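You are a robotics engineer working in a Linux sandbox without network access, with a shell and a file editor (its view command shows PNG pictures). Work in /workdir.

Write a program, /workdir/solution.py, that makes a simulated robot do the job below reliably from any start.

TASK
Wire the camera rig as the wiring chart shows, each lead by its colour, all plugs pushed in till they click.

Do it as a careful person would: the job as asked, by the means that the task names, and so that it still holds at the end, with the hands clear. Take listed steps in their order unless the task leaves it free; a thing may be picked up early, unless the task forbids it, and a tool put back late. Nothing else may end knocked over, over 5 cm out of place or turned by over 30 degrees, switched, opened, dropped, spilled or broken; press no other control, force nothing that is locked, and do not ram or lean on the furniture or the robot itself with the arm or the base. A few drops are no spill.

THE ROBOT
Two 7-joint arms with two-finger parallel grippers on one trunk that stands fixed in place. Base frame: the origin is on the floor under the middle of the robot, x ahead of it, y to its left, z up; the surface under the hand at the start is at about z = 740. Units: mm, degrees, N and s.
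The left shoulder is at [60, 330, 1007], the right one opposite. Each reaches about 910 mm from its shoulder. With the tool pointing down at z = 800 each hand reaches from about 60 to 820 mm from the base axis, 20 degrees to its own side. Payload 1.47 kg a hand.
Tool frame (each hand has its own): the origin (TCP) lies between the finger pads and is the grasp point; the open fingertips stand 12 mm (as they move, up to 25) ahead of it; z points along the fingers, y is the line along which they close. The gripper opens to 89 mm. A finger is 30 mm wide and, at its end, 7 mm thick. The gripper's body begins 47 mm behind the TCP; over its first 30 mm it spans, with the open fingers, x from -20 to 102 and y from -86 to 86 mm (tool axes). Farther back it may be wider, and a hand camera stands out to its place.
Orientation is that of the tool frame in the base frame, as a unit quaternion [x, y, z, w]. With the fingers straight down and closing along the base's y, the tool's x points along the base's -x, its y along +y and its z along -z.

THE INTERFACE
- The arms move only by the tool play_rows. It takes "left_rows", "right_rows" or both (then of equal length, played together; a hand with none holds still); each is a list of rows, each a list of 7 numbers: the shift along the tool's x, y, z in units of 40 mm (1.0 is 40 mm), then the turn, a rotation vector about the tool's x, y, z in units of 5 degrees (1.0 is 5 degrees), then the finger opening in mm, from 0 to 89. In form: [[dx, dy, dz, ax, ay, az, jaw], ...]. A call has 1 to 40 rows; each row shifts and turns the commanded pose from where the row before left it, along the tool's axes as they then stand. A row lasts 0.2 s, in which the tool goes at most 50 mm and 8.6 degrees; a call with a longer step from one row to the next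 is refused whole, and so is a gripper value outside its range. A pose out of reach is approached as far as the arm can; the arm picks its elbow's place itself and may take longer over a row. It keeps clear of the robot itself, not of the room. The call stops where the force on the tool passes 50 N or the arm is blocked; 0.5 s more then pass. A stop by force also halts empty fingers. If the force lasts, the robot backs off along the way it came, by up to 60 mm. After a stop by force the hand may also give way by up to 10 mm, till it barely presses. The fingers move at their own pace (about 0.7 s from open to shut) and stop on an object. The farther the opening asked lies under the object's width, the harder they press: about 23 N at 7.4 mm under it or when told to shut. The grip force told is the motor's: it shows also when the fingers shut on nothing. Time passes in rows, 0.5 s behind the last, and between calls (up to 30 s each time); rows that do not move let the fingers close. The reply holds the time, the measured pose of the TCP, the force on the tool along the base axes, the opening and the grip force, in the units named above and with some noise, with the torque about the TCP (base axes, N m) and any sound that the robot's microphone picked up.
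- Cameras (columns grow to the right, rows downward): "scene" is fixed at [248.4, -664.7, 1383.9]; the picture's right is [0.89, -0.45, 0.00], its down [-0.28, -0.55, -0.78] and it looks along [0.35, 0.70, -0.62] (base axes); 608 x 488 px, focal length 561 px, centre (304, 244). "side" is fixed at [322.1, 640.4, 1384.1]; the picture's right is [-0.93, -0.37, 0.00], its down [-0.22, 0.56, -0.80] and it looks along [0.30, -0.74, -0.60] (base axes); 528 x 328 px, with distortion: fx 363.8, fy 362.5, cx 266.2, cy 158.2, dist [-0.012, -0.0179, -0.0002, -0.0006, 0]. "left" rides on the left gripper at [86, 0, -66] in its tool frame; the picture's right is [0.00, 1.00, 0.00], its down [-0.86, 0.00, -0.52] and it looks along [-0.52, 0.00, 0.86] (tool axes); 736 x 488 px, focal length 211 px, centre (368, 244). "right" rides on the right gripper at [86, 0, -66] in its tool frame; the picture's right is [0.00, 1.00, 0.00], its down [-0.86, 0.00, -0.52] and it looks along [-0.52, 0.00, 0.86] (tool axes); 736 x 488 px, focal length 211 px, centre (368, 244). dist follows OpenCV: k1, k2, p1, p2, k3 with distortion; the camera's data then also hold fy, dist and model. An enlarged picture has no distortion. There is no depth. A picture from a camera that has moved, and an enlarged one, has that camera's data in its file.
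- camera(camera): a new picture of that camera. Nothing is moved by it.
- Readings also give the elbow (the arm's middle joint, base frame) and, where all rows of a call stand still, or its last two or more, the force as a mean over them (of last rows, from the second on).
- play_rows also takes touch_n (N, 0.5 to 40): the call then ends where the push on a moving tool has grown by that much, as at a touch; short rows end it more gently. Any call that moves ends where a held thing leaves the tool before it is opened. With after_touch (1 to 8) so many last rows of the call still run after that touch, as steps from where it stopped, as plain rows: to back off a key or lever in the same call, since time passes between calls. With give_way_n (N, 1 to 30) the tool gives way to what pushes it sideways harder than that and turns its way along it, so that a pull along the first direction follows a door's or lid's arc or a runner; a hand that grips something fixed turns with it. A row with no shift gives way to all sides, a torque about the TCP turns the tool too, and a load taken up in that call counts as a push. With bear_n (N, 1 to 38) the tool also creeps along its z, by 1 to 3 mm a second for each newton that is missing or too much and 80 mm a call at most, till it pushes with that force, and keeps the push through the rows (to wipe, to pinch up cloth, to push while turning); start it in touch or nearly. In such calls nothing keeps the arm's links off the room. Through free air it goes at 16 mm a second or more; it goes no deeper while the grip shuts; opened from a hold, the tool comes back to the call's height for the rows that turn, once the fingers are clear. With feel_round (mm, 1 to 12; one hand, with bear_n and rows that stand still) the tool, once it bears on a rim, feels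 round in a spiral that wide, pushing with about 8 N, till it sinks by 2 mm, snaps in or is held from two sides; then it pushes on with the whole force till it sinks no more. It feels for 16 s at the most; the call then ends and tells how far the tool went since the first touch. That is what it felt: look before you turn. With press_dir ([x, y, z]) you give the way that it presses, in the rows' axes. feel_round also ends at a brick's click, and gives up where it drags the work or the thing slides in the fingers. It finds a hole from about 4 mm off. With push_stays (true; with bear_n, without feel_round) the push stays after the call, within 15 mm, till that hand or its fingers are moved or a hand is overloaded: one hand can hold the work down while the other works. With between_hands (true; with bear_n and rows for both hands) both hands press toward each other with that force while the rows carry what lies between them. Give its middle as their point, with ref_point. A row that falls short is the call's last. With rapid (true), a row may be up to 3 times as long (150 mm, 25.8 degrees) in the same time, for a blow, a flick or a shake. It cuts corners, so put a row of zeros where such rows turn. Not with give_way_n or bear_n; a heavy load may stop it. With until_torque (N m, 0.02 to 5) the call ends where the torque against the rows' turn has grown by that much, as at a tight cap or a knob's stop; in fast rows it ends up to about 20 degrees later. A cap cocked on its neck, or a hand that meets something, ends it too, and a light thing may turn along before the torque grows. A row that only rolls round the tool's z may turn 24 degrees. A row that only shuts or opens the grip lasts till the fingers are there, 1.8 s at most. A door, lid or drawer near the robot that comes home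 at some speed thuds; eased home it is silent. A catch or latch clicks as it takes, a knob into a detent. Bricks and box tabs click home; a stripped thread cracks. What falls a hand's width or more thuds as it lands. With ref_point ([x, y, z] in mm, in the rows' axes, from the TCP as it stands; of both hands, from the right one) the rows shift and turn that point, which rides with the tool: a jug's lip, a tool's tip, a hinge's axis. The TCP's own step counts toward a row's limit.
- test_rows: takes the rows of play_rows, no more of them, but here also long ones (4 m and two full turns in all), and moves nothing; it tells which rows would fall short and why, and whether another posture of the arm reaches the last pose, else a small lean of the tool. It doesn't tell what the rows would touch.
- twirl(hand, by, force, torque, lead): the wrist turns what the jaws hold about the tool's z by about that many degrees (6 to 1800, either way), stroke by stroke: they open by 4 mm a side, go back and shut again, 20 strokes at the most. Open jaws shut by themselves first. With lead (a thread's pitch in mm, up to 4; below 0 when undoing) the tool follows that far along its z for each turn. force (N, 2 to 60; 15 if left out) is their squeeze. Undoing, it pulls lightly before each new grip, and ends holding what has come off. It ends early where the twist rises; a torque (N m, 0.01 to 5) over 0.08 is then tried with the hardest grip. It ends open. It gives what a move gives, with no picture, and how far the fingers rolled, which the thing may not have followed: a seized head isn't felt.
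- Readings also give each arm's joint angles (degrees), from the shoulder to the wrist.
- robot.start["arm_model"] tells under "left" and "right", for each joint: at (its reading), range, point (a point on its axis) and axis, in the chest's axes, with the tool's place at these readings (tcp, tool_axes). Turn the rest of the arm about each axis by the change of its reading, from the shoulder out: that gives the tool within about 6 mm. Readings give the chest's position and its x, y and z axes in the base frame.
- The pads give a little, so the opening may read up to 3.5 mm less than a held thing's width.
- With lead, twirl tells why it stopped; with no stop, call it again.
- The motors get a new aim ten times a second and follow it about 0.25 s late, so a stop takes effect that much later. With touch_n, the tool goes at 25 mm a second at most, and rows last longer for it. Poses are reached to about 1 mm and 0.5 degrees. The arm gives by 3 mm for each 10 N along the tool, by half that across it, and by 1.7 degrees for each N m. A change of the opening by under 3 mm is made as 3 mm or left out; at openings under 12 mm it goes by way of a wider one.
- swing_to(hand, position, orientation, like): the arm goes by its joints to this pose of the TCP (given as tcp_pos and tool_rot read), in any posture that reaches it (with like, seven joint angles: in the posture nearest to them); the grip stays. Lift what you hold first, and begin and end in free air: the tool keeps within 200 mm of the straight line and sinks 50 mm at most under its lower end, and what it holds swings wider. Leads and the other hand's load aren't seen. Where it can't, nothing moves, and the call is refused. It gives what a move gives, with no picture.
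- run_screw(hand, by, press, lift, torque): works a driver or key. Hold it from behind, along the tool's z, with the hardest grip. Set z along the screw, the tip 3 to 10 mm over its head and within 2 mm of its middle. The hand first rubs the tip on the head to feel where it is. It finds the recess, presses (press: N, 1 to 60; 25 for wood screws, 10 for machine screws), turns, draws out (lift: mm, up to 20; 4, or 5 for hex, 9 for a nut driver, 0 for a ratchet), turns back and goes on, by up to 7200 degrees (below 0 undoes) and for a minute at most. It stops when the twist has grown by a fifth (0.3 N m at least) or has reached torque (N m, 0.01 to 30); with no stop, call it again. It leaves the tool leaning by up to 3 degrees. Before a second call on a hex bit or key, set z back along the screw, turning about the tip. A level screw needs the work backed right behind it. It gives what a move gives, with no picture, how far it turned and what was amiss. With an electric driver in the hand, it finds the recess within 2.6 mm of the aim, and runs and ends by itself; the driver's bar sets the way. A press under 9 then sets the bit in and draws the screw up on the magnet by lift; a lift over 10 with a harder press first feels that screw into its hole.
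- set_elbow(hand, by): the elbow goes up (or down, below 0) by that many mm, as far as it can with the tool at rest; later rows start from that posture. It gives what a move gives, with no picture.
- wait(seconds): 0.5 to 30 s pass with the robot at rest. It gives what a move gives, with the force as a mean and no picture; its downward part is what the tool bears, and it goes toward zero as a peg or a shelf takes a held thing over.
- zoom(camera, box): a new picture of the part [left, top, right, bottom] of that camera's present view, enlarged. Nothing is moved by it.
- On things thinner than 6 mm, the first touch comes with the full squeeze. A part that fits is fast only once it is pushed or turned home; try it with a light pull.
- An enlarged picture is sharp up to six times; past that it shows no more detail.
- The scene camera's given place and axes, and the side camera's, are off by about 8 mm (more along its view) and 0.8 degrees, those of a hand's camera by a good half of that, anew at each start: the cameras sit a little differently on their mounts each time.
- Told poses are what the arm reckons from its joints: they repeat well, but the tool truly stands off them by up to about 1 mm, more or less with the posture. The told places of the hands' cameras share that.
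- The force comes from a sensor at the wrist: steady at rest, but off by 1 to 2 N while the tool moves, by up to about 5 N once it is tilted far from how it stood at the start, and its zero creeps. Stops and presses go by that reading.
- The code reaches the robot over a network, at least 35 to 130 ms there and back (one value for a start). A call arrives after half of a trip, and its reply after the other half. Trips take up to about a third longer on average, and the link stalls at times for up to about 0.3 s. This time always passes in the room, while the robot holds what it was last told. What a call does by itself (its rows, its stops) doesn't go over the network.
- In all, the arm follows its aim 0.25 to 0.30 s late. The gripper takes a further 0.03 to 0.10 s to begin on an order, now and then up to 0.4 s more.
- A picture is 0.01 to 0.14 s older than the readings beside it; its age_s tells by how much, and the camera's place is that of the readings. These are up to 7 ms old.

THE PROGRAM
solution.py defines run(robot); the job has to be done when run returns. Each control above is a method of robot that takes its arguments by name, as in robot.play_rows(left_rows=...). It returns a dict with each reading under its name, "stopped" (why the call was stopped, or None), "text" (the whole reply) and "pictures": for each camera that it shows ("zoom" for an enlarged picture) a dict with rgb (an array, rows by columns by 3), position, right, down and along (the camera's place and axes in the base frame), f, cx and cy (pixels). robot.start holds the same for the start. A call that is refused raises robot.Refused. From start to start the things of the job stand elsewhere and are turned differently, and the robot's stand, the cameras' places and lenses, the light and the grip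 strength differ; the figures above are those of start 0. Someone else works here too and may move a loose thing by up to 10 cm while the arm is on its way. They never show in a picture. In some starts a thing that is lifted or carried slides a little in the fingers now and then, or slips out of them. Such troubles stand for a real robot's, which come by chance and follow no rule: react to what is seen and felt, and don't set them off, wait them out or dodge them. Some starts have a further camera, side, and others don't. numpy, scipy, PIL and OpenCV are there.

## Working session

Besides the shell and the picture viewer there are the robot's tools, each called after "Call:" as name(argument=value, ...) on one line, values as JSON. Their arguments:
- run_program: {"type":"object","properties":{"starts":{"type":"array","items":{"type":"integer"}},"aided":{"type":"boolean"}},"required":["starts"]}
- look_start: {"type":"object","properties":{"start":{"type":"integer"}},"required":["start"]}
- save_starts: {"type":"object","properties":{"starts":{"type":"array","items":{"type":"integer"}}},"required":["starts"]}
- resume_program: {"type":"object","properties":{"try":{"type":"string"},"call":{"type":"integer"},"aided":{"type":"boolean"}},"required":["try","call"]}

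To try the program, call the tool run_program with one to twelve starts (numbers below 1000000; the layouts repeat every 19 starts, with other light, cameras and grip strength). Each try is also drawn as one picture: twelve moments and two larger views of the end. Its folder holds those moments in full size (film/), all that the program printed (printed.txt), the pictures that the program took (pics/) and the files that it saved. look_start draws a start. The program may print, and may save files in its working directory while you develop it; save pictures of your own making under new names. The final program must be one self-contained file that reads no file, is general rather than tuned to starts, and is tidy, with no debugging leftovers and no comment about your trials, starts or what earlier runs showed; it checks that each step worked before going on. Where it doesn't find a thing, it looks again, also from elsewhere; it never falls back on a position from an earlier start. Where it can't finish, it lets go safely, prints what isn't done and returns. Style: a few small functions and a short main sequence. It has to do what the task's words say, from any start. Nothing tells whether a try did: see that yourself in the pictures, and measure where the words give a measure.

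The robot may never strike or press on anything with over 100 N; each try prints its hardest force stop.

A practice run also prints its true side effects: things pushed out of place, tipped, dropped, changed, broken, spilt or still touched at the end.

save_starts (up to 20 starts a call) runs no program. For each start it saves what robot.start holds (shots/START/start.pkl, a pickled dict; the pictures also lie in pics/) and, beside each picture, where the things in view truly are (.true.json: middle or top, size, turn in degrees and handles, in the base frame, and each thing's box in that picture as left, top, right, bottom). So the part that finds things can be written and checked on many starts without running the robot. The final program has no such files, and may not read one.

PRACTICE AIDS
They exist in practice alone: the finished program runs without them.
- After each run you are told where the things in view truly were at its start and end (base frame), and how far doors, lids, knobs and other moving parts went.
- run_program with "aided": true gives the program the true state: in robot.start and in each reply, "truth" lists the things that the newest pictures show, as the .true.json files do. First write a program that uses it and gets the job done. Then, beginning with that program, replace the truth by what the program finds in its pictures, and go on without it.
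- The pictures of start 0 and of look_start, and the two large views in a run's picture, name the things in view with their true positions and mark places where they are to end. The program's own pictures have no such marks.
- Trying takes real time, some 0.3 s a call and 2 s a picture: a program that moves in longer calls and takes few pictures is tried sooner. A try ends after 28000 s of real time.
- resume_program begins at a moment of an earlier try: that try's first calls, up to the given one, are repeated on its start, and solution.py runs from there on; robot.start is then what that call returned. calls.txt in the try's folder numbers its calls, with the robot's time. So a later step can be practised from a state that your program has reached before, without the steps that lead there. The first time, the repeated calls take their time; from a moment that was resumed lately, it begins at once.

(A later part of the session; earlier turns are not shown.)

View /workdir/v/left.png

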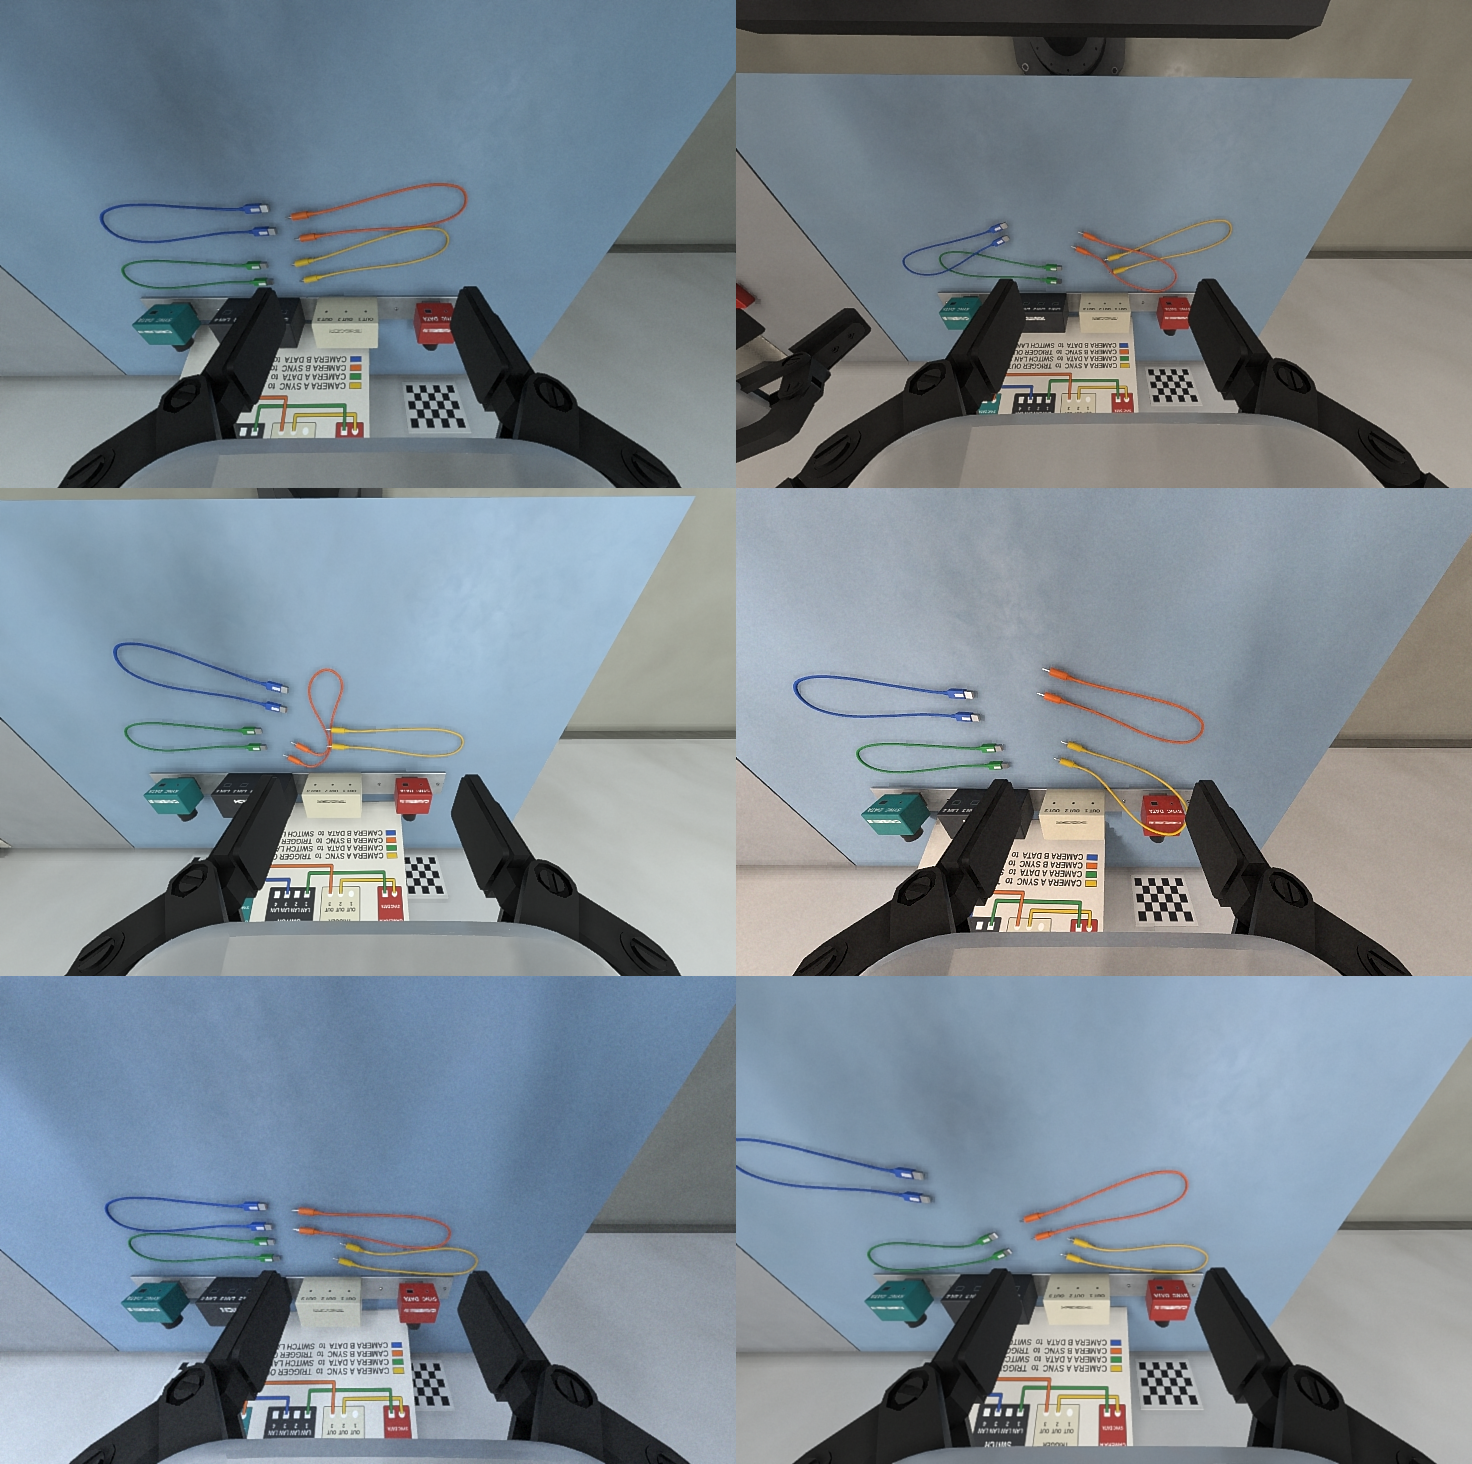

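```bash
cd /workdir; mkdir -p dev; cat > dev/lib0.py <<'EOF'
import numpy as np, cv2, pickle, time
from scipy.spatial.transform import Rotation as Rot

DOWN = np.array([[-1., 0, 0], [0, 1, 0], [0, 0, -1]])
def ori(yaw=0, pitch=0, roll=0):
    return Rot.from_euler('ZYX', [yaw, -pitch, roll], degrees=True).as_matrix() @ DOWN

class Bot:
    def __init__(s, robot):
        s.r = robot; s.last = robot.start
        s.jaw = {h: robot.start[h + '_gripper_width'] for h in ('left', 'right')}
        s.n = 0
    def pose(s, h):
        return np.array(s.last[h + '_tcp_pos'], float), Rot.from_quat(s.last[h + '_tool_rot']).as_matrix()
    def rows(s, h, p1, R1, jaw=None, step=35, astep=7.5, start=None):
        p0, R0 = start or s.pose(h)
        if jaw is not None: s.jaw[h] = jaw
        rv = Rot.from_matrix(R0.T @ R1).as_rotvec()
        d = np.asarray(p1, float) - p0
        n = int(max(1, np.ceil(np.linalg.norm(d) / step), np.ceil(np.degrees(np.linalg.norm(rv)) / astep)))
        out = []; R = R0
        for i in range(n):
            out.append([*(R.T @ d / n / 40), *(np.degrees(rv) / n / 5), s.jaw[h]])
            R = R @ Rot.from_rotvec(rv / n).as_matrix()
        return [[float(x) for x in r] for r in out]
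    def play(s, h, rows, **kw):
        s.last = s.r.play_rows(**{h + '_rows': rows}, **kw)
        return s.last
    def move(s, h, p1, R1=None, jaw=None, step=35, astep=7.5, **kw):
        if R1 is None: R1 = s.pose(h)[1]
        rows = s.rows(h, p1, R1, jaw, step, astep)
        for i in range(0, len(rows), 40):
            s.play(h, rows[i:i + 40], **kw)
            if s.last['stopped']: break
        p, R = s.pose(h)
        print('move', h, np.round(p1, 1), 'err', np.round(p - p1, 1), np.round(np.degrees(Rot.from_matrix(R1.T @ R).as_rotvec()), 1), 'F', s.last[h + '_ft_force'], 'w', s.last[h + '_gripper_width'], s.last['stopped'], 't', s.last['t'], 'pics', list(s.last.get('pictures', {})))
        return s.last
    def save(s, name, rep):
        with open(name + '.pkl', 'wb') as f: pickle.dump({'rep': {k: v for k, v in rep.items()}, 'last': {k: v for k, v in s.last.items() if k != 'pictures'}}, f)
EOF
cat dev/lib0.py > solution.py; cat >> solution.py <<'EOF'
def run(robot):
    b = Bot(robot)
    b.move('right', [350, -350, 1050], ori())
    print(b.last['text'])
    b.move('left', [560, 100, 900], ori())
    r = robot.camera(camera='left'); print(r.keys(), r['text']); b.save('a0', r)
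    r = robot.zoom(camera='left', box=[184, 122, 552, 366]); print(r.keys(), r['text'], {k: (v if k != 'rgb' else v.shape) for k, v in r['pictures']['zoom'].items()}); b.save('a1', r)
    b.move('left', [620, 150, 830], ori(0, 20))
    b.save('a2', robot.camera(camera='left'))
    r = robot.zoom(camera='left', box=[268, 200, 468, 400]); print({k: (v if k != 'rgb' else v.shape) for k, v in r['pictures']['zoom'].items()}); b.save('a3', r)
    b.move('left', [660, 50, 800], ori(0, 30))
    b.save('a4', robot.camera(camera='left'))
    b.save('a5', robot.zoom(camera='left', box=[245, 200, 491, 363]))
    b.move('left', [660, -100, 800], ori(0, 30))
    b.save('a6', robot.camera(camera='left'))
    b.save('a7', robot.zoom(camera='left', box=[245, 200, 491, 363]))
    b.move('left', [520, -190, 800], ori(90, 0))
    b.save('a8', robot.camera(camera='left'))
    b.save('a9', robot.zoom(camera='left', box=[245, 180, 491, 343]))
    b.move('left', [520, -38, 800], ori(-55, 0))
    b.save('a10', robot.camera(camera='left'))
    b.save('a11', robot.zoom(camera='left', box=[245, 180, 491, 343]))
    b.move('left', [520, -38, 850], ori(-55, 0), jaw=13)
    b.save('a12', robot.camera(camera='left'))
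    b.save('a13', robot.camera(camera='scene'))
    print(b.last['text'])
EOF
```

```text
(no output)
```

Call:
run_program(starts=[0], aided=true)

```text
start 0: the program ran to its end; ended at 19 s after 22 calls; force stops 0; side effects: none; picture: runs/002_start0/film.png
truly, at the start (base frame, mm): yellow lead middle [428.0, 110.0, 743.0]; yellow plug middle [510.0, -38.0, 746.0], turned -145.0 degrees; yellow plug middle [537.0, 1.0, 746.0], turned -151.0 degrees; green lead middle [606.0, -342.0, 744.0]; green plug middle [622.0, -181.0, 746.0], turned -13.0 degrees; green plug middle [665.0, -192.0, 746.0], turned -13.0 degrees; orange lead middle [429.0, 230.0, 744.0]; orange plug middle [462.0, 65.0, 746.0], turned -157.0 degrees; orange plug middle [514.0, 97.0, 746.0], turned -158.0 degrees; blue lead middle [532.0, -351.0, 744.0]; blue plug middle [486.0, -194.0, 746.0], turned 9.0 degrees; blue plug middle [528.0, -193.0, 746.0], turned 3.0 degrees
truly, at the end (base frame, mm): yellow lead middle [428.0, 110.0, 743.0]; yellow plug middle [510.0, -38.0, 746.0], turned -145.0 degrees; yellow plug middle [537.0, 1.0, 746.0], turned -151.0 degrees; green lead middle [606.0, -342.0, 744.0]; green plug middle [622.0, -181.0, 746.0], turned -13.0 degrees; green plug middle [665.0, -192.0, 746.0], turned -13.0 degrees; orange lead middle [429.0, 230.0, 744.0]; orange plug middle [462.0, 65.0, 746.0], turned -157.0 degrees; orange plug middle [514.0, 97.0, 746.0], turned -158.0 degrees; blue lead middle [532.0, -351.0, 744.0]; blue plug middle [486.0, -194.0, 746.0], turned 9.0 degrees; blue plug middle [528.0, -193.0, 746.0], turned 3.0 degrees; wiring chart middle [930.0, 45.0, 873.0], turned -94.0 degrees
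, -56.5, -39.8, 133.5, -32.4, 94.7, -147.1]
right_elbow: [-19.1, -540.2, 1202.0]
right joints allow a turn about the tool's z of: [360.0, -80.0]
chest position: [-0.1, -0.1, 1006.9]
chest axes: [[1.0, -0.0001, 0.0], [0.0001, 1.0, 0.0], [0.0, 0.0, 1.0]]
move left [560 100 900] err [ 1.3 -1.4  0.5] [0. 0. 0.] F [0.3, -0.4, 0.8] w 88.8 None t 4.0 pics []
dict_keys(['stopped', 'text', 'taken', 'truth', 'pictures']) taken
dict_keys(['stopped', 'text', '2.00 times; it has an f, cx and cy of its own', 'truth', 'pictures']) 2.00 times; it has an f, cx and cy of its own {'position': array([472.9, 100.1, 965.5]), 'right': array([-3.e-04,  1.e+00,  5.e-04]), 'down': array([0.8577, 0.    , 0.5142]), 'along': array([ 5.142e-01,  7.000e-04, -8.577e-01]), 'f': 421.1, 'cx': 368.0, 'cy': 244.0, 'age_s': 0.014, 'rgb': (488, 736, 3)}
move left [620 150 830] err [-0.8  0.3  0.1] [0.  0.3 0.1] F [-0.2, 0.0, 0.0] w 88.8 None t 5.6 pics []
{'position': array([514.6, 151.3, 862.9]), 'right': array([ 9.e-04,  1.e+00, -4.e-04]), 'down': array([ 6.319e-01, -2.000e-04,  7.751e-01]), 'along': array([ 0.7751, -0.0009, -0.6319]), 'f': 513.8, 'cx': 368.0, 'cy': 107.4, 'age_s': 0.017, 'rgb': (488, 736, 3)}
move left [660  50 800] err [1.1 0.4 0.6] [ 0.1 -0.4 -0.1] F [0.5, 0.4, 1.1] w 88.8 None t 7.1 pics []
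move left [ 660 -100  800] err [ 0.   0.3 -0.5] [-0.3  0.1 -0.1] F [0.4, 0.2, 0.8] w 88.8 None t 8.9 pics []
move left [ 520 -190  800] err [-0.3  0.2 -0.3] [-0.1 -0.1 -0.1] F [0.5, -0.5, 0.1] w 88.8 None t 12.3 pics []
move left [520 -38 800] err [ 0.9  0.2 -0.8] [ 0.  -0.4  0. ] F [0.1, -0.1, 0.1] w 88.8 None t 17.2 pics []
move left [520 -38 850] err [-0.5 -0.5  0.1] [ 0.1  0.4 -0.1] F [0.4, -0.2, 0.2] w 13.2 None t 18.9 pics []
t: 18.9
left_tcp_pos: [519.5, -38.5, 850.1]
left_tool_rot: [0.461, 0.887, 0.001, -0.003]
left_ft_force: [0.4, -0.2, 0.2]
left_moment: [0.03, 0.05, 0.0]
left_gripper_width: 13.2
left_gripper_force: 0.0
left_joint angles: [-0.1, 41.1, 49.6, 94.1, -34.5, 61.7, -175.2]
left_elbow: [277.9, 289.8, 1205.9]
right_tcp_pos: [349.9, -350.1, 1049.8]
right_tool_rot: [-0.001, 1.0, 0.0, 0.0]
right_ft_force: [0.0, -0.3, 0.1]
right_moment: [0.05, 0.01, -0.02]
right_gripper_width: 88.8
right_gripper_force: 0.1
right_joint angles: [60.9, -56.2, -39.9, 133.4, -32.3, 94.7, -147.1]
right_elbow: [-18.1, -539.9, 1203.0]
left joints allow a turn about the tool's z of: [10.0, -360.0]
chest position: [-0.1, -0.1, 1006.9]
chest axes: [[1.0, 0.0, 0.0], [0.0, 1.0, 0.0], [0.0, 0.0, 1.0]]
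```

```bash
cd /workdir; ls runs/002_start0 runs/002_start0/*/; cat runs/002_start0/calls.txt | cut -c1-200; python3 -c "
from PIL import Image
import glob
fs=sorted(glob.glob('runs/002_start0/pics/*.png'))
fs=[f for f in fs if '000_' not in f]
for g in range(0,len(fs),6):
    W=Image.new('RGB',(736*2,488*3))
    for i,f in enumerate(fs[g:g+6]):
        W.paste(Image.open(f),((i%2)*736,(i//2)*488))
    W.save(f'v/e{g//6}.png')
"
```

```text
runs/002_start0:
a0.pkl
a1.pkl
a10.pkl
a11.pkl
a12.pkl
a13.pkl
a2.pkl
a3.pkl
a4.pkl
a5.pkl
a6.pkl
a7.pkl
a8.pkl
a9.pkl
calls.txt
film
film.png
pics
printed.txt
solution.py

runs/002_start0/film/:
00_0s.png
01_0s.png
02_6s.png
03_6s.png
04_12s.png
05_12s.png
06_17s.png
07_17s.png
08_19s.png
09_19s.png
10_19s.png
11_19s.png

runs/002_start0/pics/:
000_left.json
000_left.png
000_right.json
000_right.png
000_scene.json
000_scene.png
000_side.json
000_side.png
003_left.json
003_left.png
004_zoom.json
004_zoom.png
007_left.json
007_left.png
008_zoom.json
008_zoom.png
010_left.json
010_left.png
011_zoom.json
011_zoom.png
013_left.json
013_left.png
014_zoom.json
014_zoom.png
017_left.json
017_left.png
018_zoom.json
018_zoom.png
020_left.json
020_left.png
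021_zoom.json
021_zoom.png
024_left.json
024_left.png
025_scene.json
025_scene.png
1 1.8 s play_rows
2 4.0 s play_rows
3 4.1 s camera
4 4.2 s zoom
5 5.6 s play_rows
6 5.6 s camera
7 5.7 s zoom
8 7.1 s play_rows
9 7.2 s camera
10 7.3 s zoom
11 8.9 s play_rows
12 9.0 s camera
13 9.1 s zoom
14 12.3 s play_rows
15 12.3 s camera
16 12.4 s zoom
17 17.2 s play_rows
18 17.3 s camera
19 17.4 s zoom
20 18.9 s play_rows
21 18.9 s camera
22 19.0 s camera
```

View /workdir/v/e0.png

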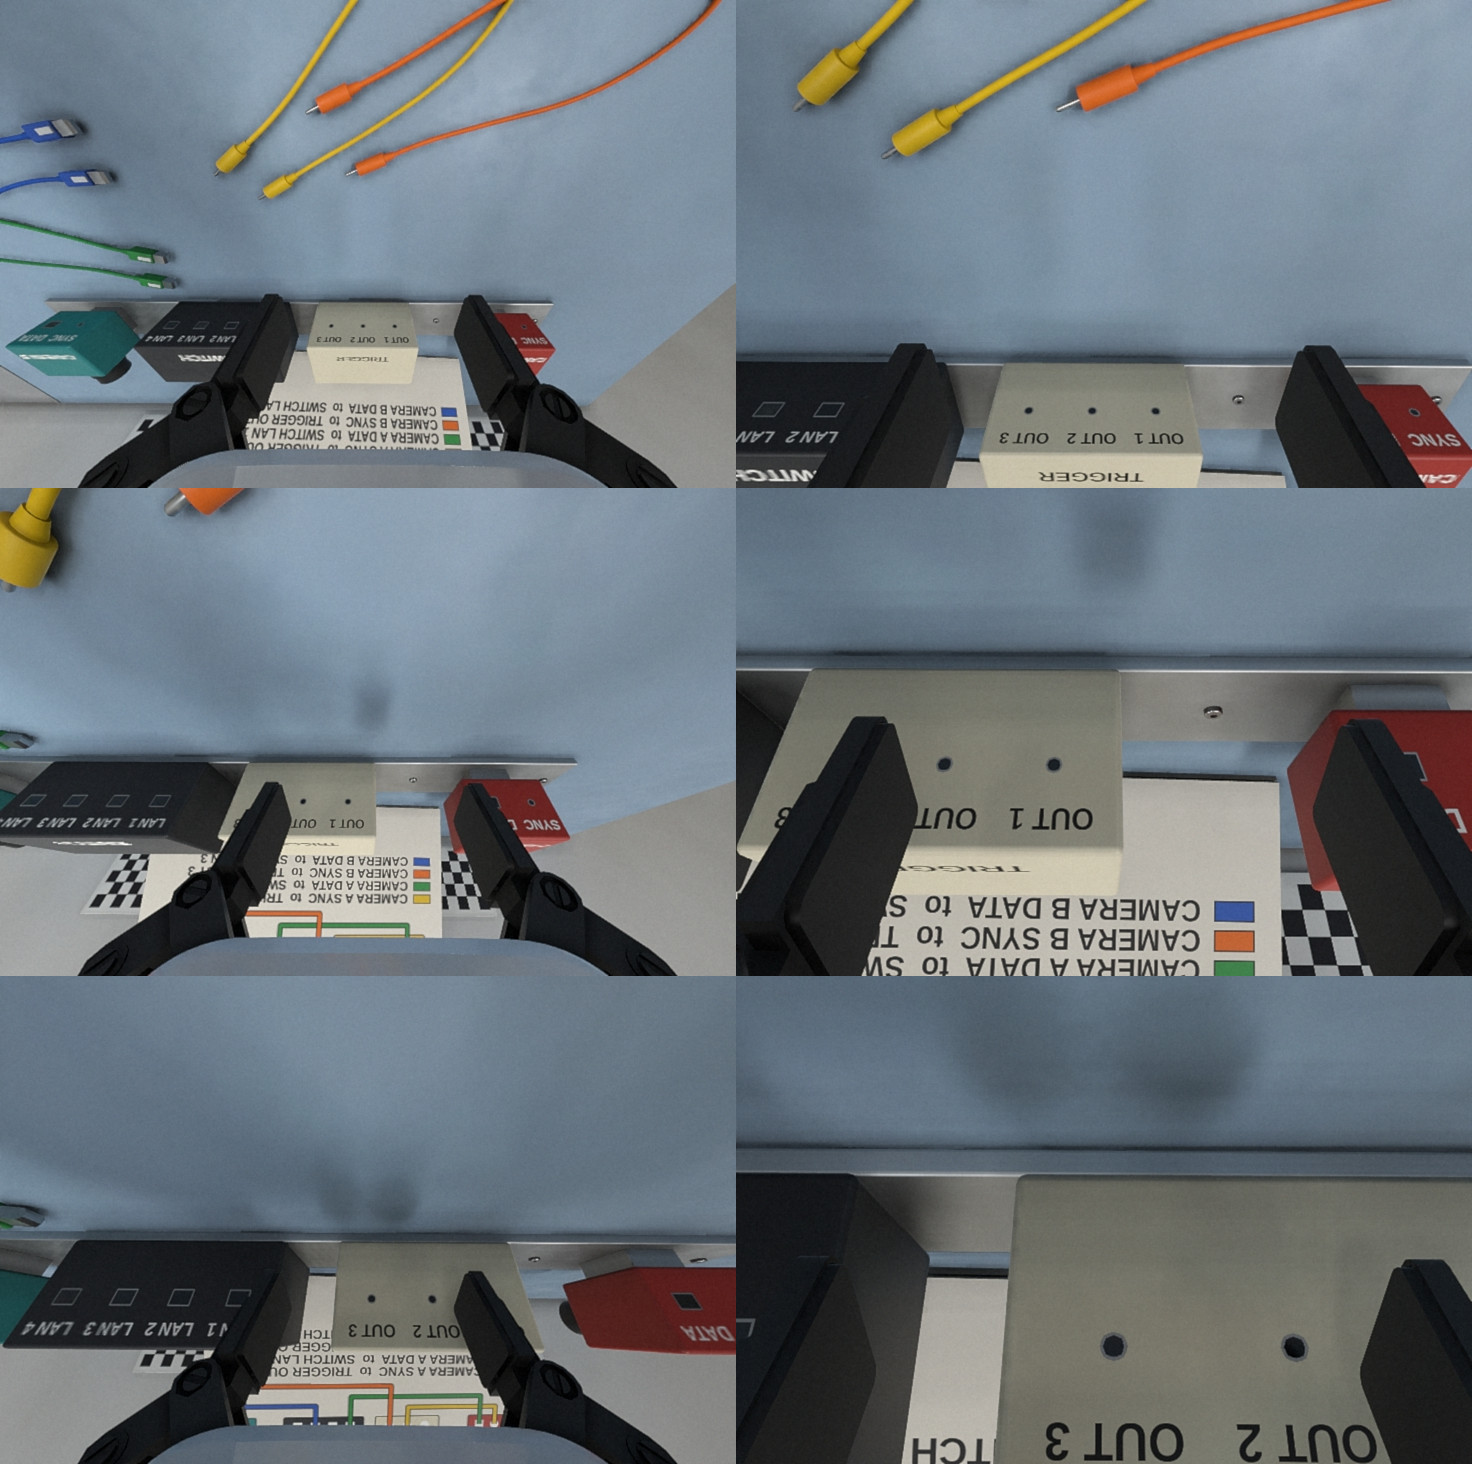

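View /workdir/v/e1.png

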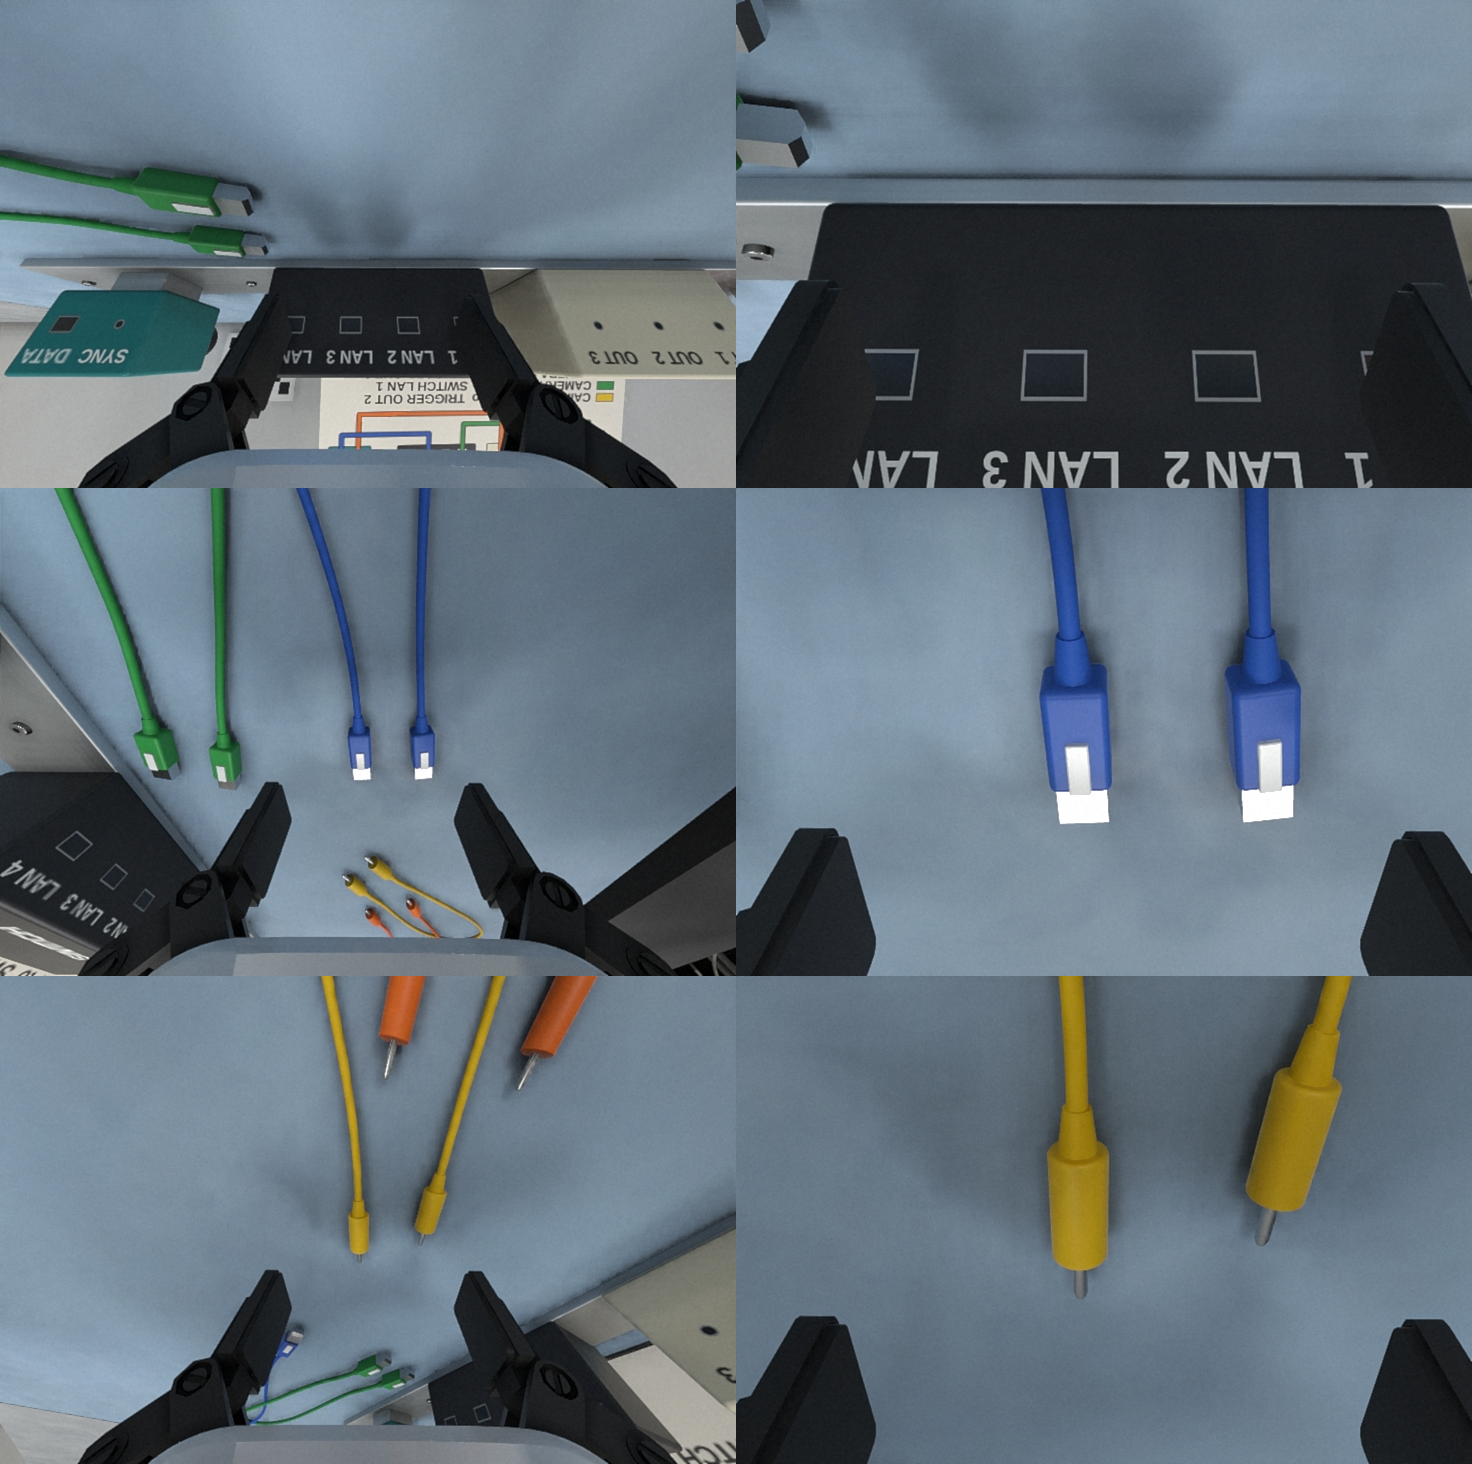

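View /workdir/runs/002_start0/film.png

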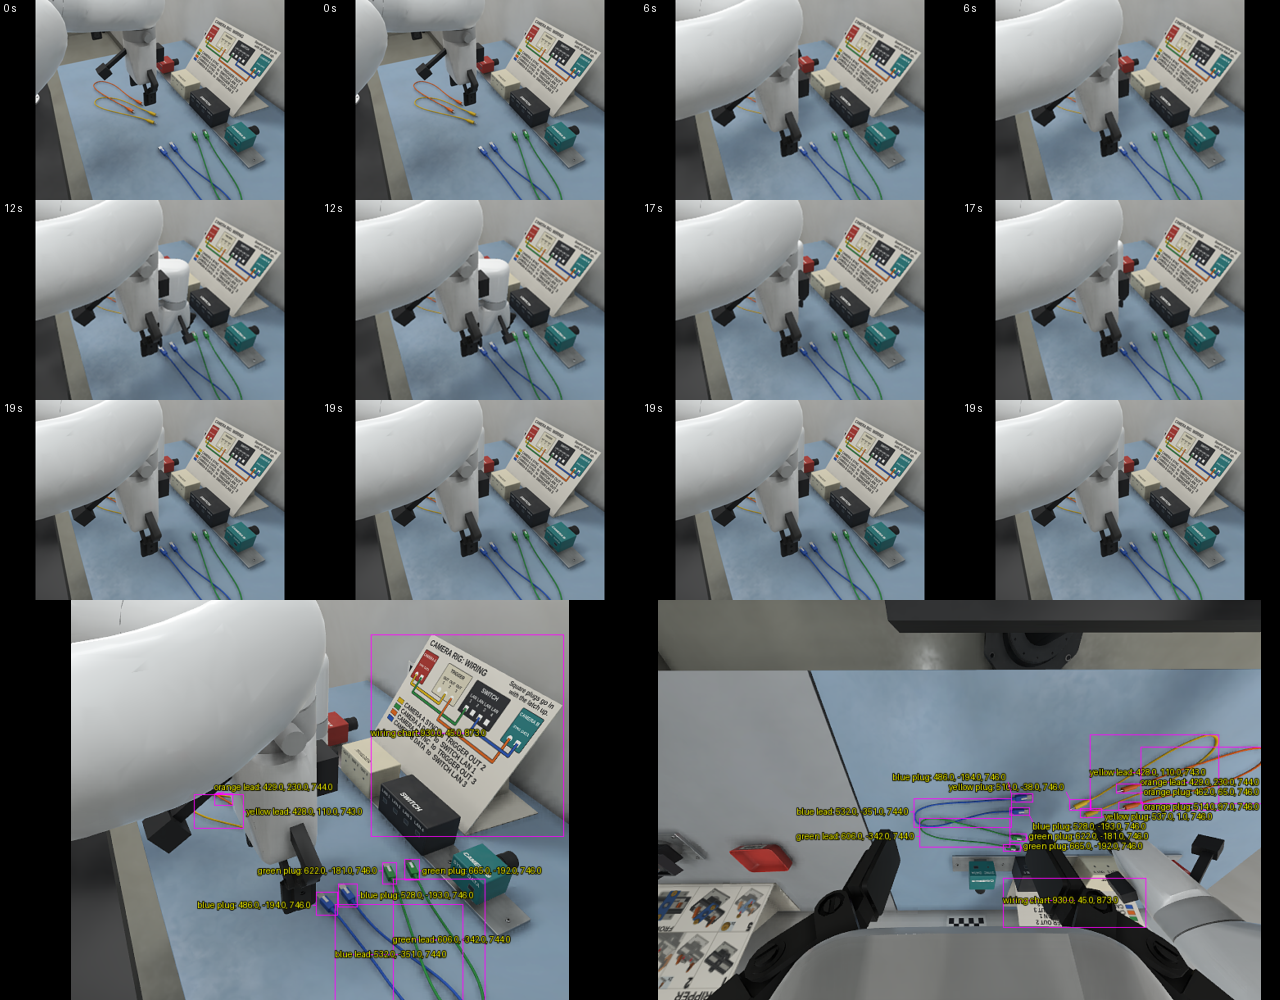

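```bash
cd /workdir; python3 -c "
import json,pickle,numpy as np
from scipy.spatial.transform import Rotation as Rot
np.set_printoptions(precision=3,suppress=True,linewidth=200)
for s in range(19):
    d=pickle.load(open(f'shots/{s}/start.pkl','rb'))
    for h in ['left','right']:
        p=d['pictures'][h]; R=Rot.from_quat(d[h+'_tool_rot']).as_matrix()
        print(s,h,(R.T@(p['position']-d[h+'_tcp_pos'])).round(1),R.T@p['right'],R.T@p['along'],p['f'],p['cx'],p['cy'],p.get('dist'),p['rgb'].shape, list(d['pictures']))
for i in range(14):
    d=pickle.load(open(f'runs/002_start0/a{i}.pkl','rb')); h='left'
    p=list(d['rep']['pictures'].values())[0]; d=d['last']; R=Rot.from_quat(d[h+'_tool_rot']).as_matrix()
    print(i,(R.T@(p['position']-d[h+'_tcp_pos'])).round(1),R.T@p['right'],R.T@p['along'],p['f'],p['cx'],p['cy'], p['position'], d[h+'_tcp_pos'])
"
```

```text
0 left [ 87.   -0.1 -66.1] [0.    1.    0.001] [-0.516 -0.001  0.857] 210.6 368.0 244.0 None (488, 736, 3) ['scene', 'right', 'left', 'side']
0 right [ 86.6  -0.2 -66.9] [-0.001  1.     0.   ] [-0.517 -0.     0.856] 210.6 368.0 244.0 None (488, 736, 3) ['scene', 'right', 'left', 'side']
1 left [ 86.8   0.4 -66. ] [-0.001  1.     0.   ] [-0.518 -0.     0.855] 210.6 368.0 244.0 None (488, 736, 3) ['scene', 'right', 'left', 'side']
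1 right [ 86.7  -0.3 -66.6] [-0.001  1.     0.001] [-0.518 -0.002  0.855] 210.6 368.0 244.0 None (488, 736, 3) ['scene', 'right', 'left', 'side']
2 left [ 87.    0.8 -65.9] [ 0.001  1.    -0.   ] [-0.518  0.001  0.855] 210.6 368.0 244.0 None (488, 736, 3) ['scene', 'right', 'left', 'side']
2 right [ 86.6  -0.2 -67.1] [0.001 1.    0.001] [-0.518  0.     0.856] 210.6 368.0 244.0 None (488, 736, 3) ['scene', 'right', 'left', 'side']
3 left [ 87.3  -0.5 -65.9] [ 0.001  1.    -0.001] [-0.516  0.001  0.856] 210.6 368.0 244.0 None (488, 736, 3) ['scene', 'right', 'left', 'side']
3 right [ 86.4   0.  -67.1] [ 0.001  1.    -0.   ] [-0.517  0.001  0.856] 210.6 368.0 244.0 None (488, 736, 3) ['scene', 'right', 'left', 'side']
4 left [ 86.   -0.7 -66.1] [-0.  1. -0.] [-0.518 -0.     0.855] 210.6 368.0 244.0 None (488, 736, 3) ['scene', 'right', 'left', 'side']
4 right [ 86.2   0.4 -67.1] [-0.002  1.     0.001] [-0.517 -0.001  0.856] 210.6 368.0 244.0 None (488, 736, 3) ['scene', 'right', 'left', 'side']
5 left [ 85.9  -0.7 -66.1] [-0.001  1.    -0.   ] [-0.517  0.     0.856] 210.6 368.0 244.0 None (488, 736, 3) ['scene', 'right', 'left', 'side']
5 right [ 85.8   0.3 -66. ] [-0.001  1.    -0.   ] [-0.518 -0.     0.856] 210.6 368.0 244.0 None (488, 736, 3) ['scene', 'right', 'left', 'side']
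6 left [ 87.4   0.7 -66. ] [0. 1. 0.] [-0.517  0.     0.856] 210.6 368.0 244.0 None (488, 736, 3) ['scene', 'right', 'left', 'side']
6 right [ 86.4  -0.3 -66.8] [0.001 1.    0.   ] [-0.518  0.     0.856] 210.6 368.0 244.0 None (488, 736, 3) ['scene', 'right', 'left', 'side']
7 left [ 86.5   0.5 -66.3] [-0.001  1.     0.   ] [-0.516 -0.001  0.857] 210.6 368.0 244.0 None (488, 736, 3) ['scene', 'right', 'left', 'side']
7 right [ 86.5  -0.2 -66.6] [ 0.  1. -0.] [-0.516  0.     0.857] 210.6 368.0 244.0 None (488, 736, 3) ['scene', 'right', 'left', 'side']
8 left [ 87.1  -0.2 -66.1] [0.001 1.    0.001] [-0.518 -0.     0.856] 210.6 368.0 244.0 None (488, 736, 3) ['scene', 'right', 'left', 'side']
8 right [ 86.6  -0.2 -67. ] [0.001 1.    0.001] [-0.518 -0.     0.855] 210.6 368.0 244.0 None (488, 736, 3) ['scene', 'right', 'left', 'side']
9 left [ 86.    0.3 -66.3] [0.    1.    0.001] [-0.518 -0.001  0.855] 210.6 368.0 244.0 None (488, 736, 3) ['scene', 'right', 'left', 'side']
9 right [ 87.    0.2 -66.7] [-0.     1.     0.001] [-0.519 -0.001  0.855] 210.6 368.0 244.0 None (488, 736, 3) ['scene', 'right', 'left', 'side']
10 left [ 86.9   0.9 -66.4] [-0.001  1.     0.   ] [-0.517 -0.001  0.856] 210.6 368.0 244.0 None (488, 736, 3) ['scene', 'right', 'left', 'side']
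10 right [ 86.6  -0.2 -67.5] [-0.  1. -0.] [-0.517  0.     0.856] 210.6 368.0 244.0 None (488, 736, 3) ['scene', 'right', 'left', 'side']
11 left [ 87.3   0.5 -66.2] [ 0.002  1.    -0.   ] [-0.518  0.001  0.855] 210.6 368.0 244.0 None (488, 736, 3) ['scene', 'right', 'left', 'side']
11 right [ 86.3  -0.3 -66.7] [0.    1.    0.001] [-0.517 -0.     0.856] 210.6 368.0 244.0 None (488, 736, 3) ['scene', 'right', 'left', 'side']
12 left [ 86.   -0.6 -66.2] [-0.001  1.    -0.001] [-0.517  0.     0.856] 210.6 368.0 244.0 None (488, 736, 3) ['scene', 'right', 'left', 'side']
12 right [ 86.5   0.1 -67.4] [-0.001  1.    -0.001] [-0.516  0.     0.856] 210.6 368.0 244.0 None (488, 736, 3) ['scene', 'right', 'left', 'side']
13 left [ 86.2   0.8 -66.2] [-0.001  1.     0.   ] [-0.517 -0.001  0.856] 210.6 368.0 244.0 None (488, 736, 3) ['scene', 'right', 'left', 'side']
13 right [ 86.9  -0.  -67. ] [-0.002  1.     0.   ] [-0.516 -0.001  0.857] 210.6 368.0 244.0 None (488, 736, 3) ['scene', 'right', 'left', 'side']
14 left [ 85.9  -0.7 -66. ] [-0.001  1.    -0.001] [-0.518 -0.     0.856] 210.6 368.0 244.0 None (488, 736, 3) ['scene', 'right', 'left', 'side']
14 right [ 86.3   0.1 -66.8] [-0.001  1.    -0.001] [-0.518  0.     0.855] 210.6 368.0 244.0 None (488, 736, 3) ['scene', 'right', 'left', 'side']
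15 left [ 85.7   0.6 -66.2] [-0.     1.     0.001] [-0.516 -0.001  0.856] 210.6 368.0 244.0 None (488, 736, 3) ['scene', 'right', 'left', 'side']
15 right [ 86.2   0.2 -67.2] [-0.001  1.     0.   ] [-0.516 -0.001  0.857] 210.6 368.0 244.0 None (488, 736, 3) ['scene', 'right', 'left', 'side']
16 left [ 86.6  -0.9 -66.3] [0.001 1.    0.001] [-0.516 -0.     0.857] 210.6 368.0 244.0 None (488, 736, 3) ['scene', 'right', 'left', 'side']
16 right [ 86.2  -0.3 -67.1] [-0.  1.  0.] [-0.517 -0.     0.856] 210.6 368.0 244.0 None (488, 736, 3) ['scene', 'right', 'left', 'side']
17 left [ 87.3  -0.3 -66.1] [ 0.     1.    -0.001] [-0.517  0.001  0.856] 210.6 368.0 244.0 None (488, 736, 3) ['scene', 'right', 'left', 'side']
17 right [ 86.4  -0.1 -66.9] [-0.001  1.    -0.   ] [-0.517  0.     0.856] 210.6 368.0 244.0 None (488, 736, 3) ['scene', 'right', 'left', 'side']
18 left [ 87.    0.3 -66.2] [-0.     1.    -0.001] [-0.518  0.001  0.855] 210.6 368.0 244.0 None (488, 736, 3) ['scene', 'right', 'left', 'side']
18 right [ 86.4  -0.3 -66.9] [-0.     1.    -0.001] [-0.519  0.001  0.855] 210.6 368.0 244.0 None (488, 736, 3) ['scene', 'right', 'left', 'side']
0 [ 87.8   0.7 -65. ] [ 0.     1.    -0.001] [-0.514  0.001  0.858] 210.6 368.0 244.0 [473.5  99.3 965.5] [561.3, 98.6, 900.5]
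1 [ 88.4   1.5 -65. ] [ 0.     1.    -0.001] [-0.514  0.001  0.858] 421.1 368.0 244.0 [472.9 100.1 965.5] [561.3, 98.6, 900.5]
2 [ 87.6   0.6 -66.2] [0.001 1.    0.   ] [-0.516  0.     0.857] 210.6 368.0 244.0 [514.4 151.1 862.9] [619.2, 150.3, 830.1]
3 [ 87.4   0.8 -66.1] [0.001 1.    0.   ] [-0.517  0.     0.856] 513.8 368.0 107.4 [514.6 151.3 862.9] [619.2, 150.3, 830.1]
4 [ 88.4   0.2 -66.4] [-0.001  1.     0.001] [-0.515 -0.002  0.857] 210.6 368.0 244.0 [551.3  50.5 813.2] [661.1, 50.4, 800.6]
5 [ 88.9   0.7 -66.5] [-0.001  1.     0.001] [-0.515 -0.002  0.857] 630.0 368.0 131.8 [550.8  51.  813. ] [661.1, 50.4, 800.6]
6 [ 87.8  -0.4 -66.6] [0.001 1.    0.002] [-0.516 -0.002  0.857] 210.6 368.0 244.0 [ 550.7 -100.5  813.5] [660.0, -99.7, 799.5]
7 [ 88.   -0.4 -66.6] [0.    1.    0.003] [-0.516 -0.002  0.857] 630.0 368.0 131.8 [ 550.5 -100.5  813.4] [660.0, -99.7, 799.5]
8 [ 86.1   0.8 -65.8] [ 0.     1.    -0.003] [-0.517  0.003  0.856] 210.6 368.0 244.0 [ 519.1 -276.   865.4] [519.7, -189.8, 799.7]
9 [ 86.5   1.4 -65.8] [-0.001  1.    -0.003] [-0.517  0.003  0.856] 630.0 368.0 191.6 [ 518.5 -276.4  865.4] [519.7, -189.8, 799.7]
10 [ 87.1  -0.5 -66.2] [0.    1.    0.002] [-0.517 -0.001  0.856] 210.6 368.0 244.0 [470.3  33.7 864.8] [520.9, -37.8, 799.2]
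11 [ 87.2  -0.8 -66.1] [0.    1.    0.002] [-0.517 -0.002  0.856] 630.0 368.0 191.6 [470.1  33.6 864.7] [520.9, -37.8, 799.2]
12 [ 86.9  -0.2 -66.2] [-0.     1.     0.003] [-0.516 -0.003  0.856] 210.6 368.0 244.0 [469.7  32.2 916.8] [519.5, -38.5, 850.1]
13 [-353.3 -582.2 -535.4] [-0.881  0.473 -0.006] [0.367 0.691 0.622] 560.8 304.0 244.0 [ 248.4 -664.7 1383.9] [519.5, -38.5, 850.1]
```

View /workdir/runs/002_start0/pics/024_left.png

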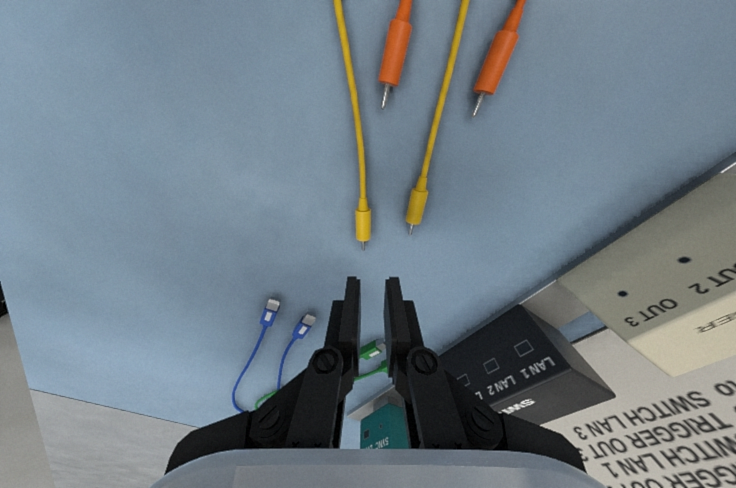

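```bash
cd /workdir; cat > dev/tri.py <<'EOF'
import pickle,numpy as np
np.set_printoptions(precision=1,suppress=True,linewidth=200)
def cam(i):
    d=pickle.load(open(f'runs/002_start0/a{i}.pkl','rb')); return list(d['rep']['pictures'].values())[0]
def ray(p,u,v):
    d=p['along']+(u-p['cx'])/p['f']*p['right']+(v-p['cy'])/p['f']*p['down']; return p['position'],d/np.linalg.norm(d)
def tri(obs):
    A=np.zeros((3,3));b=np.zeros(3); rs=[ray(cam(i),u,v) for i,u,v in obs]
    for o,d in rs:
        M=np.eye(3)-np.outer(d,d);A+=M;b+=M@o
    x=np.linalg.solve(A,b); return x,np.array([np.linalg.norm(np.cross(x-o,d)) for o,d in rs])
print('out1',tri([(1,1156-736,411),(3,1053-736,765-488),(6,719,326)]))
print('out2',tri([(1,1092-736,411),(3,945-736,765-488),(5,1295-736,1347-976),(6,658,326)]))
print('out3',tri([(1,1029-736,411),(5,1113-736,1346-976),(6,598,326)]))
print('lan1',tri([(1,829-736,410),(2,160,800-488),(4,238,1298-976)]))
print('lan2',tri([(1,768-736,410),(2,117,800-488),(4,181,1298-976),(7,1226-736,376)]))
print('lan3',tri([(0,201,325),(2,75,800-488),(4,124,1297-976),(7,1054-736,376)]))
print('Async',tri([(1,1414-736,412),(2,531,802-488)]))
print('Bsync',tri([(0,79,324),(6,119,324)]))
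print('Bdata',tri([(0,50,324),(6,65,324)]))
EOF
python3 dev/tri.py; python3 -c "
import pickle
d=pickle.load(open('runs/002_start0/a4.pkl','rb'))
for t in d['rep']['truth']: print(t)
"
```

```text
out1 (array([698.4, 132.7, 793.1]), array([0.2, 0.4, 0.5]))
out2 (array([698.9,  93. , 792.8]), array([0.3, 0.3, 0.4, 0.7]))
out3 (array([699.1,  53. , 792.8]), array([0.3, 0.4, 0.7]))
lan1 (array([711.5, -57.9, 787.9]), array([19.7,  7.8, 12.7]))
lan2 (array([692.7, -79.3, 795.3]), array([21.5,  9.2,  8.7,  5.1]))
lan3 (array([ 697.4, -110.5,  791.7]), array([1.1, 0.7, 0.1, 1.5]))
Async (array([700.5, 296.5, 792. ]), array([0.4, 0.4]))
Bsync (array([ 692.4, -257.9,  792.9]), array([0., 0.]))
Bdata (array([ 692.3, -292.7,  793. ]), array([0.5, 0.5]))
{'name': 'yellow lead', 'centre': [428.0, 110.0, 743.0], 'corners': [[337.0, 181.0, 742.0], [496.0, -18.0, 746.0], [525.0, 22.0, 746.0], [369.0, 210.0, 742.0]], 'top_z': 746.0}
{'name': 'yellow plug', 'centre': [510.0, -38.0, 746.0], 'size': [13.0, 13.0, 52.0], 'yaw': -145.0, 'tilt': 90, 'foot_top_z': [740.0, 753.0]}
{'name': 'yellow plug', 'centre': [537.0, 1.0, 746.0], 'size': [13.0, 13.0, 52.0], 'yaw': -151.0, 'tilt': 90, 'foot_top_z': [740.0, 753.0]}
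{'name': 'green lead', 'centre': [606.0, -342.0, 744.0], 'corners': [[561.0, -451.0, 743.0], [598.0, -459.0, 742.0], [660.0, -215.0, 746.0], [617.0, -204.0, 746.0]], 'top_z': 747.0}
{'name': 'green plug', 'centre': [622.0, -181.0, 746.0], 'size': [14.0, 13.0, 51.0], 'yaw': -13.0, 'tilt': 90, 'foot_top_z': [740.0, 753.0]}
{'name': 'green plug', 'centre': [665.0, -192.0, 746.0], 'size': [14.0, 13.0, 51.0], 'yaw': -13.0, 'tilt': 90, 'foot_top_z': [740.0, 753.0]}
{'name': 'orange lead', 'centre': [429.0, 230.0, 744.0], 'corners': [[367.0, 327.0, 742.0], [452.0, 87.0, 746.0], [505.0, 119.0, 746.0], [406.0, 344.0, 742.0]], 'top_z': 747.0}
{'name': 'orange plug', 'centre': [462.0, 65.0, 746.0], 'size': [13.0, 13.0, 52.0], 'yaw': -157.0, 'tilt': 90, 'foot_top_z': [740.0, 753.0]}
{'name': 'orange plug', 'centre': [514.0, 97.0, 746.0], 'size': [13.0, 13.0, 52.0], 'yaw': -158.0, 'tilt': 90, 'foot_top_z': [740.0, 753.0]}
{'name': 'blue lead', 'centre': [532.0, -351.0, 744.0], 'corners': [[490.0, -217.0, 747.0], [532.0, -467.0, 744.0], [573.0, -460.0, 747.0], [529.0, -216.0, 746.0]], 'top_z': 747.0}
{'name': 'blue plug', 'centre': [486.0, -194.0, 746.0], 'size': [14.0, 13.0, 51.0], 'yaw': 9.0, 'tilt': 90, 'foot_top_z': [740.0, 753.0]}
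{'name': 'blue plug', 'centre': [528.0, -193.0, 746.0], 'size': [14.0, 13.0, 51.0], 'yaw': 3.0, 'tilt': 90, 'foot_top_z': [740.0, 753.0]}
{'name': 'wiring chart', 'centre': [930.0, 45.0, 873.0], 'size': [420.0, 193.0, 265.0], 'yaw': -94.0, 'tilt': 0, 'foot_top_z': [740.0, 1005.0]}
```

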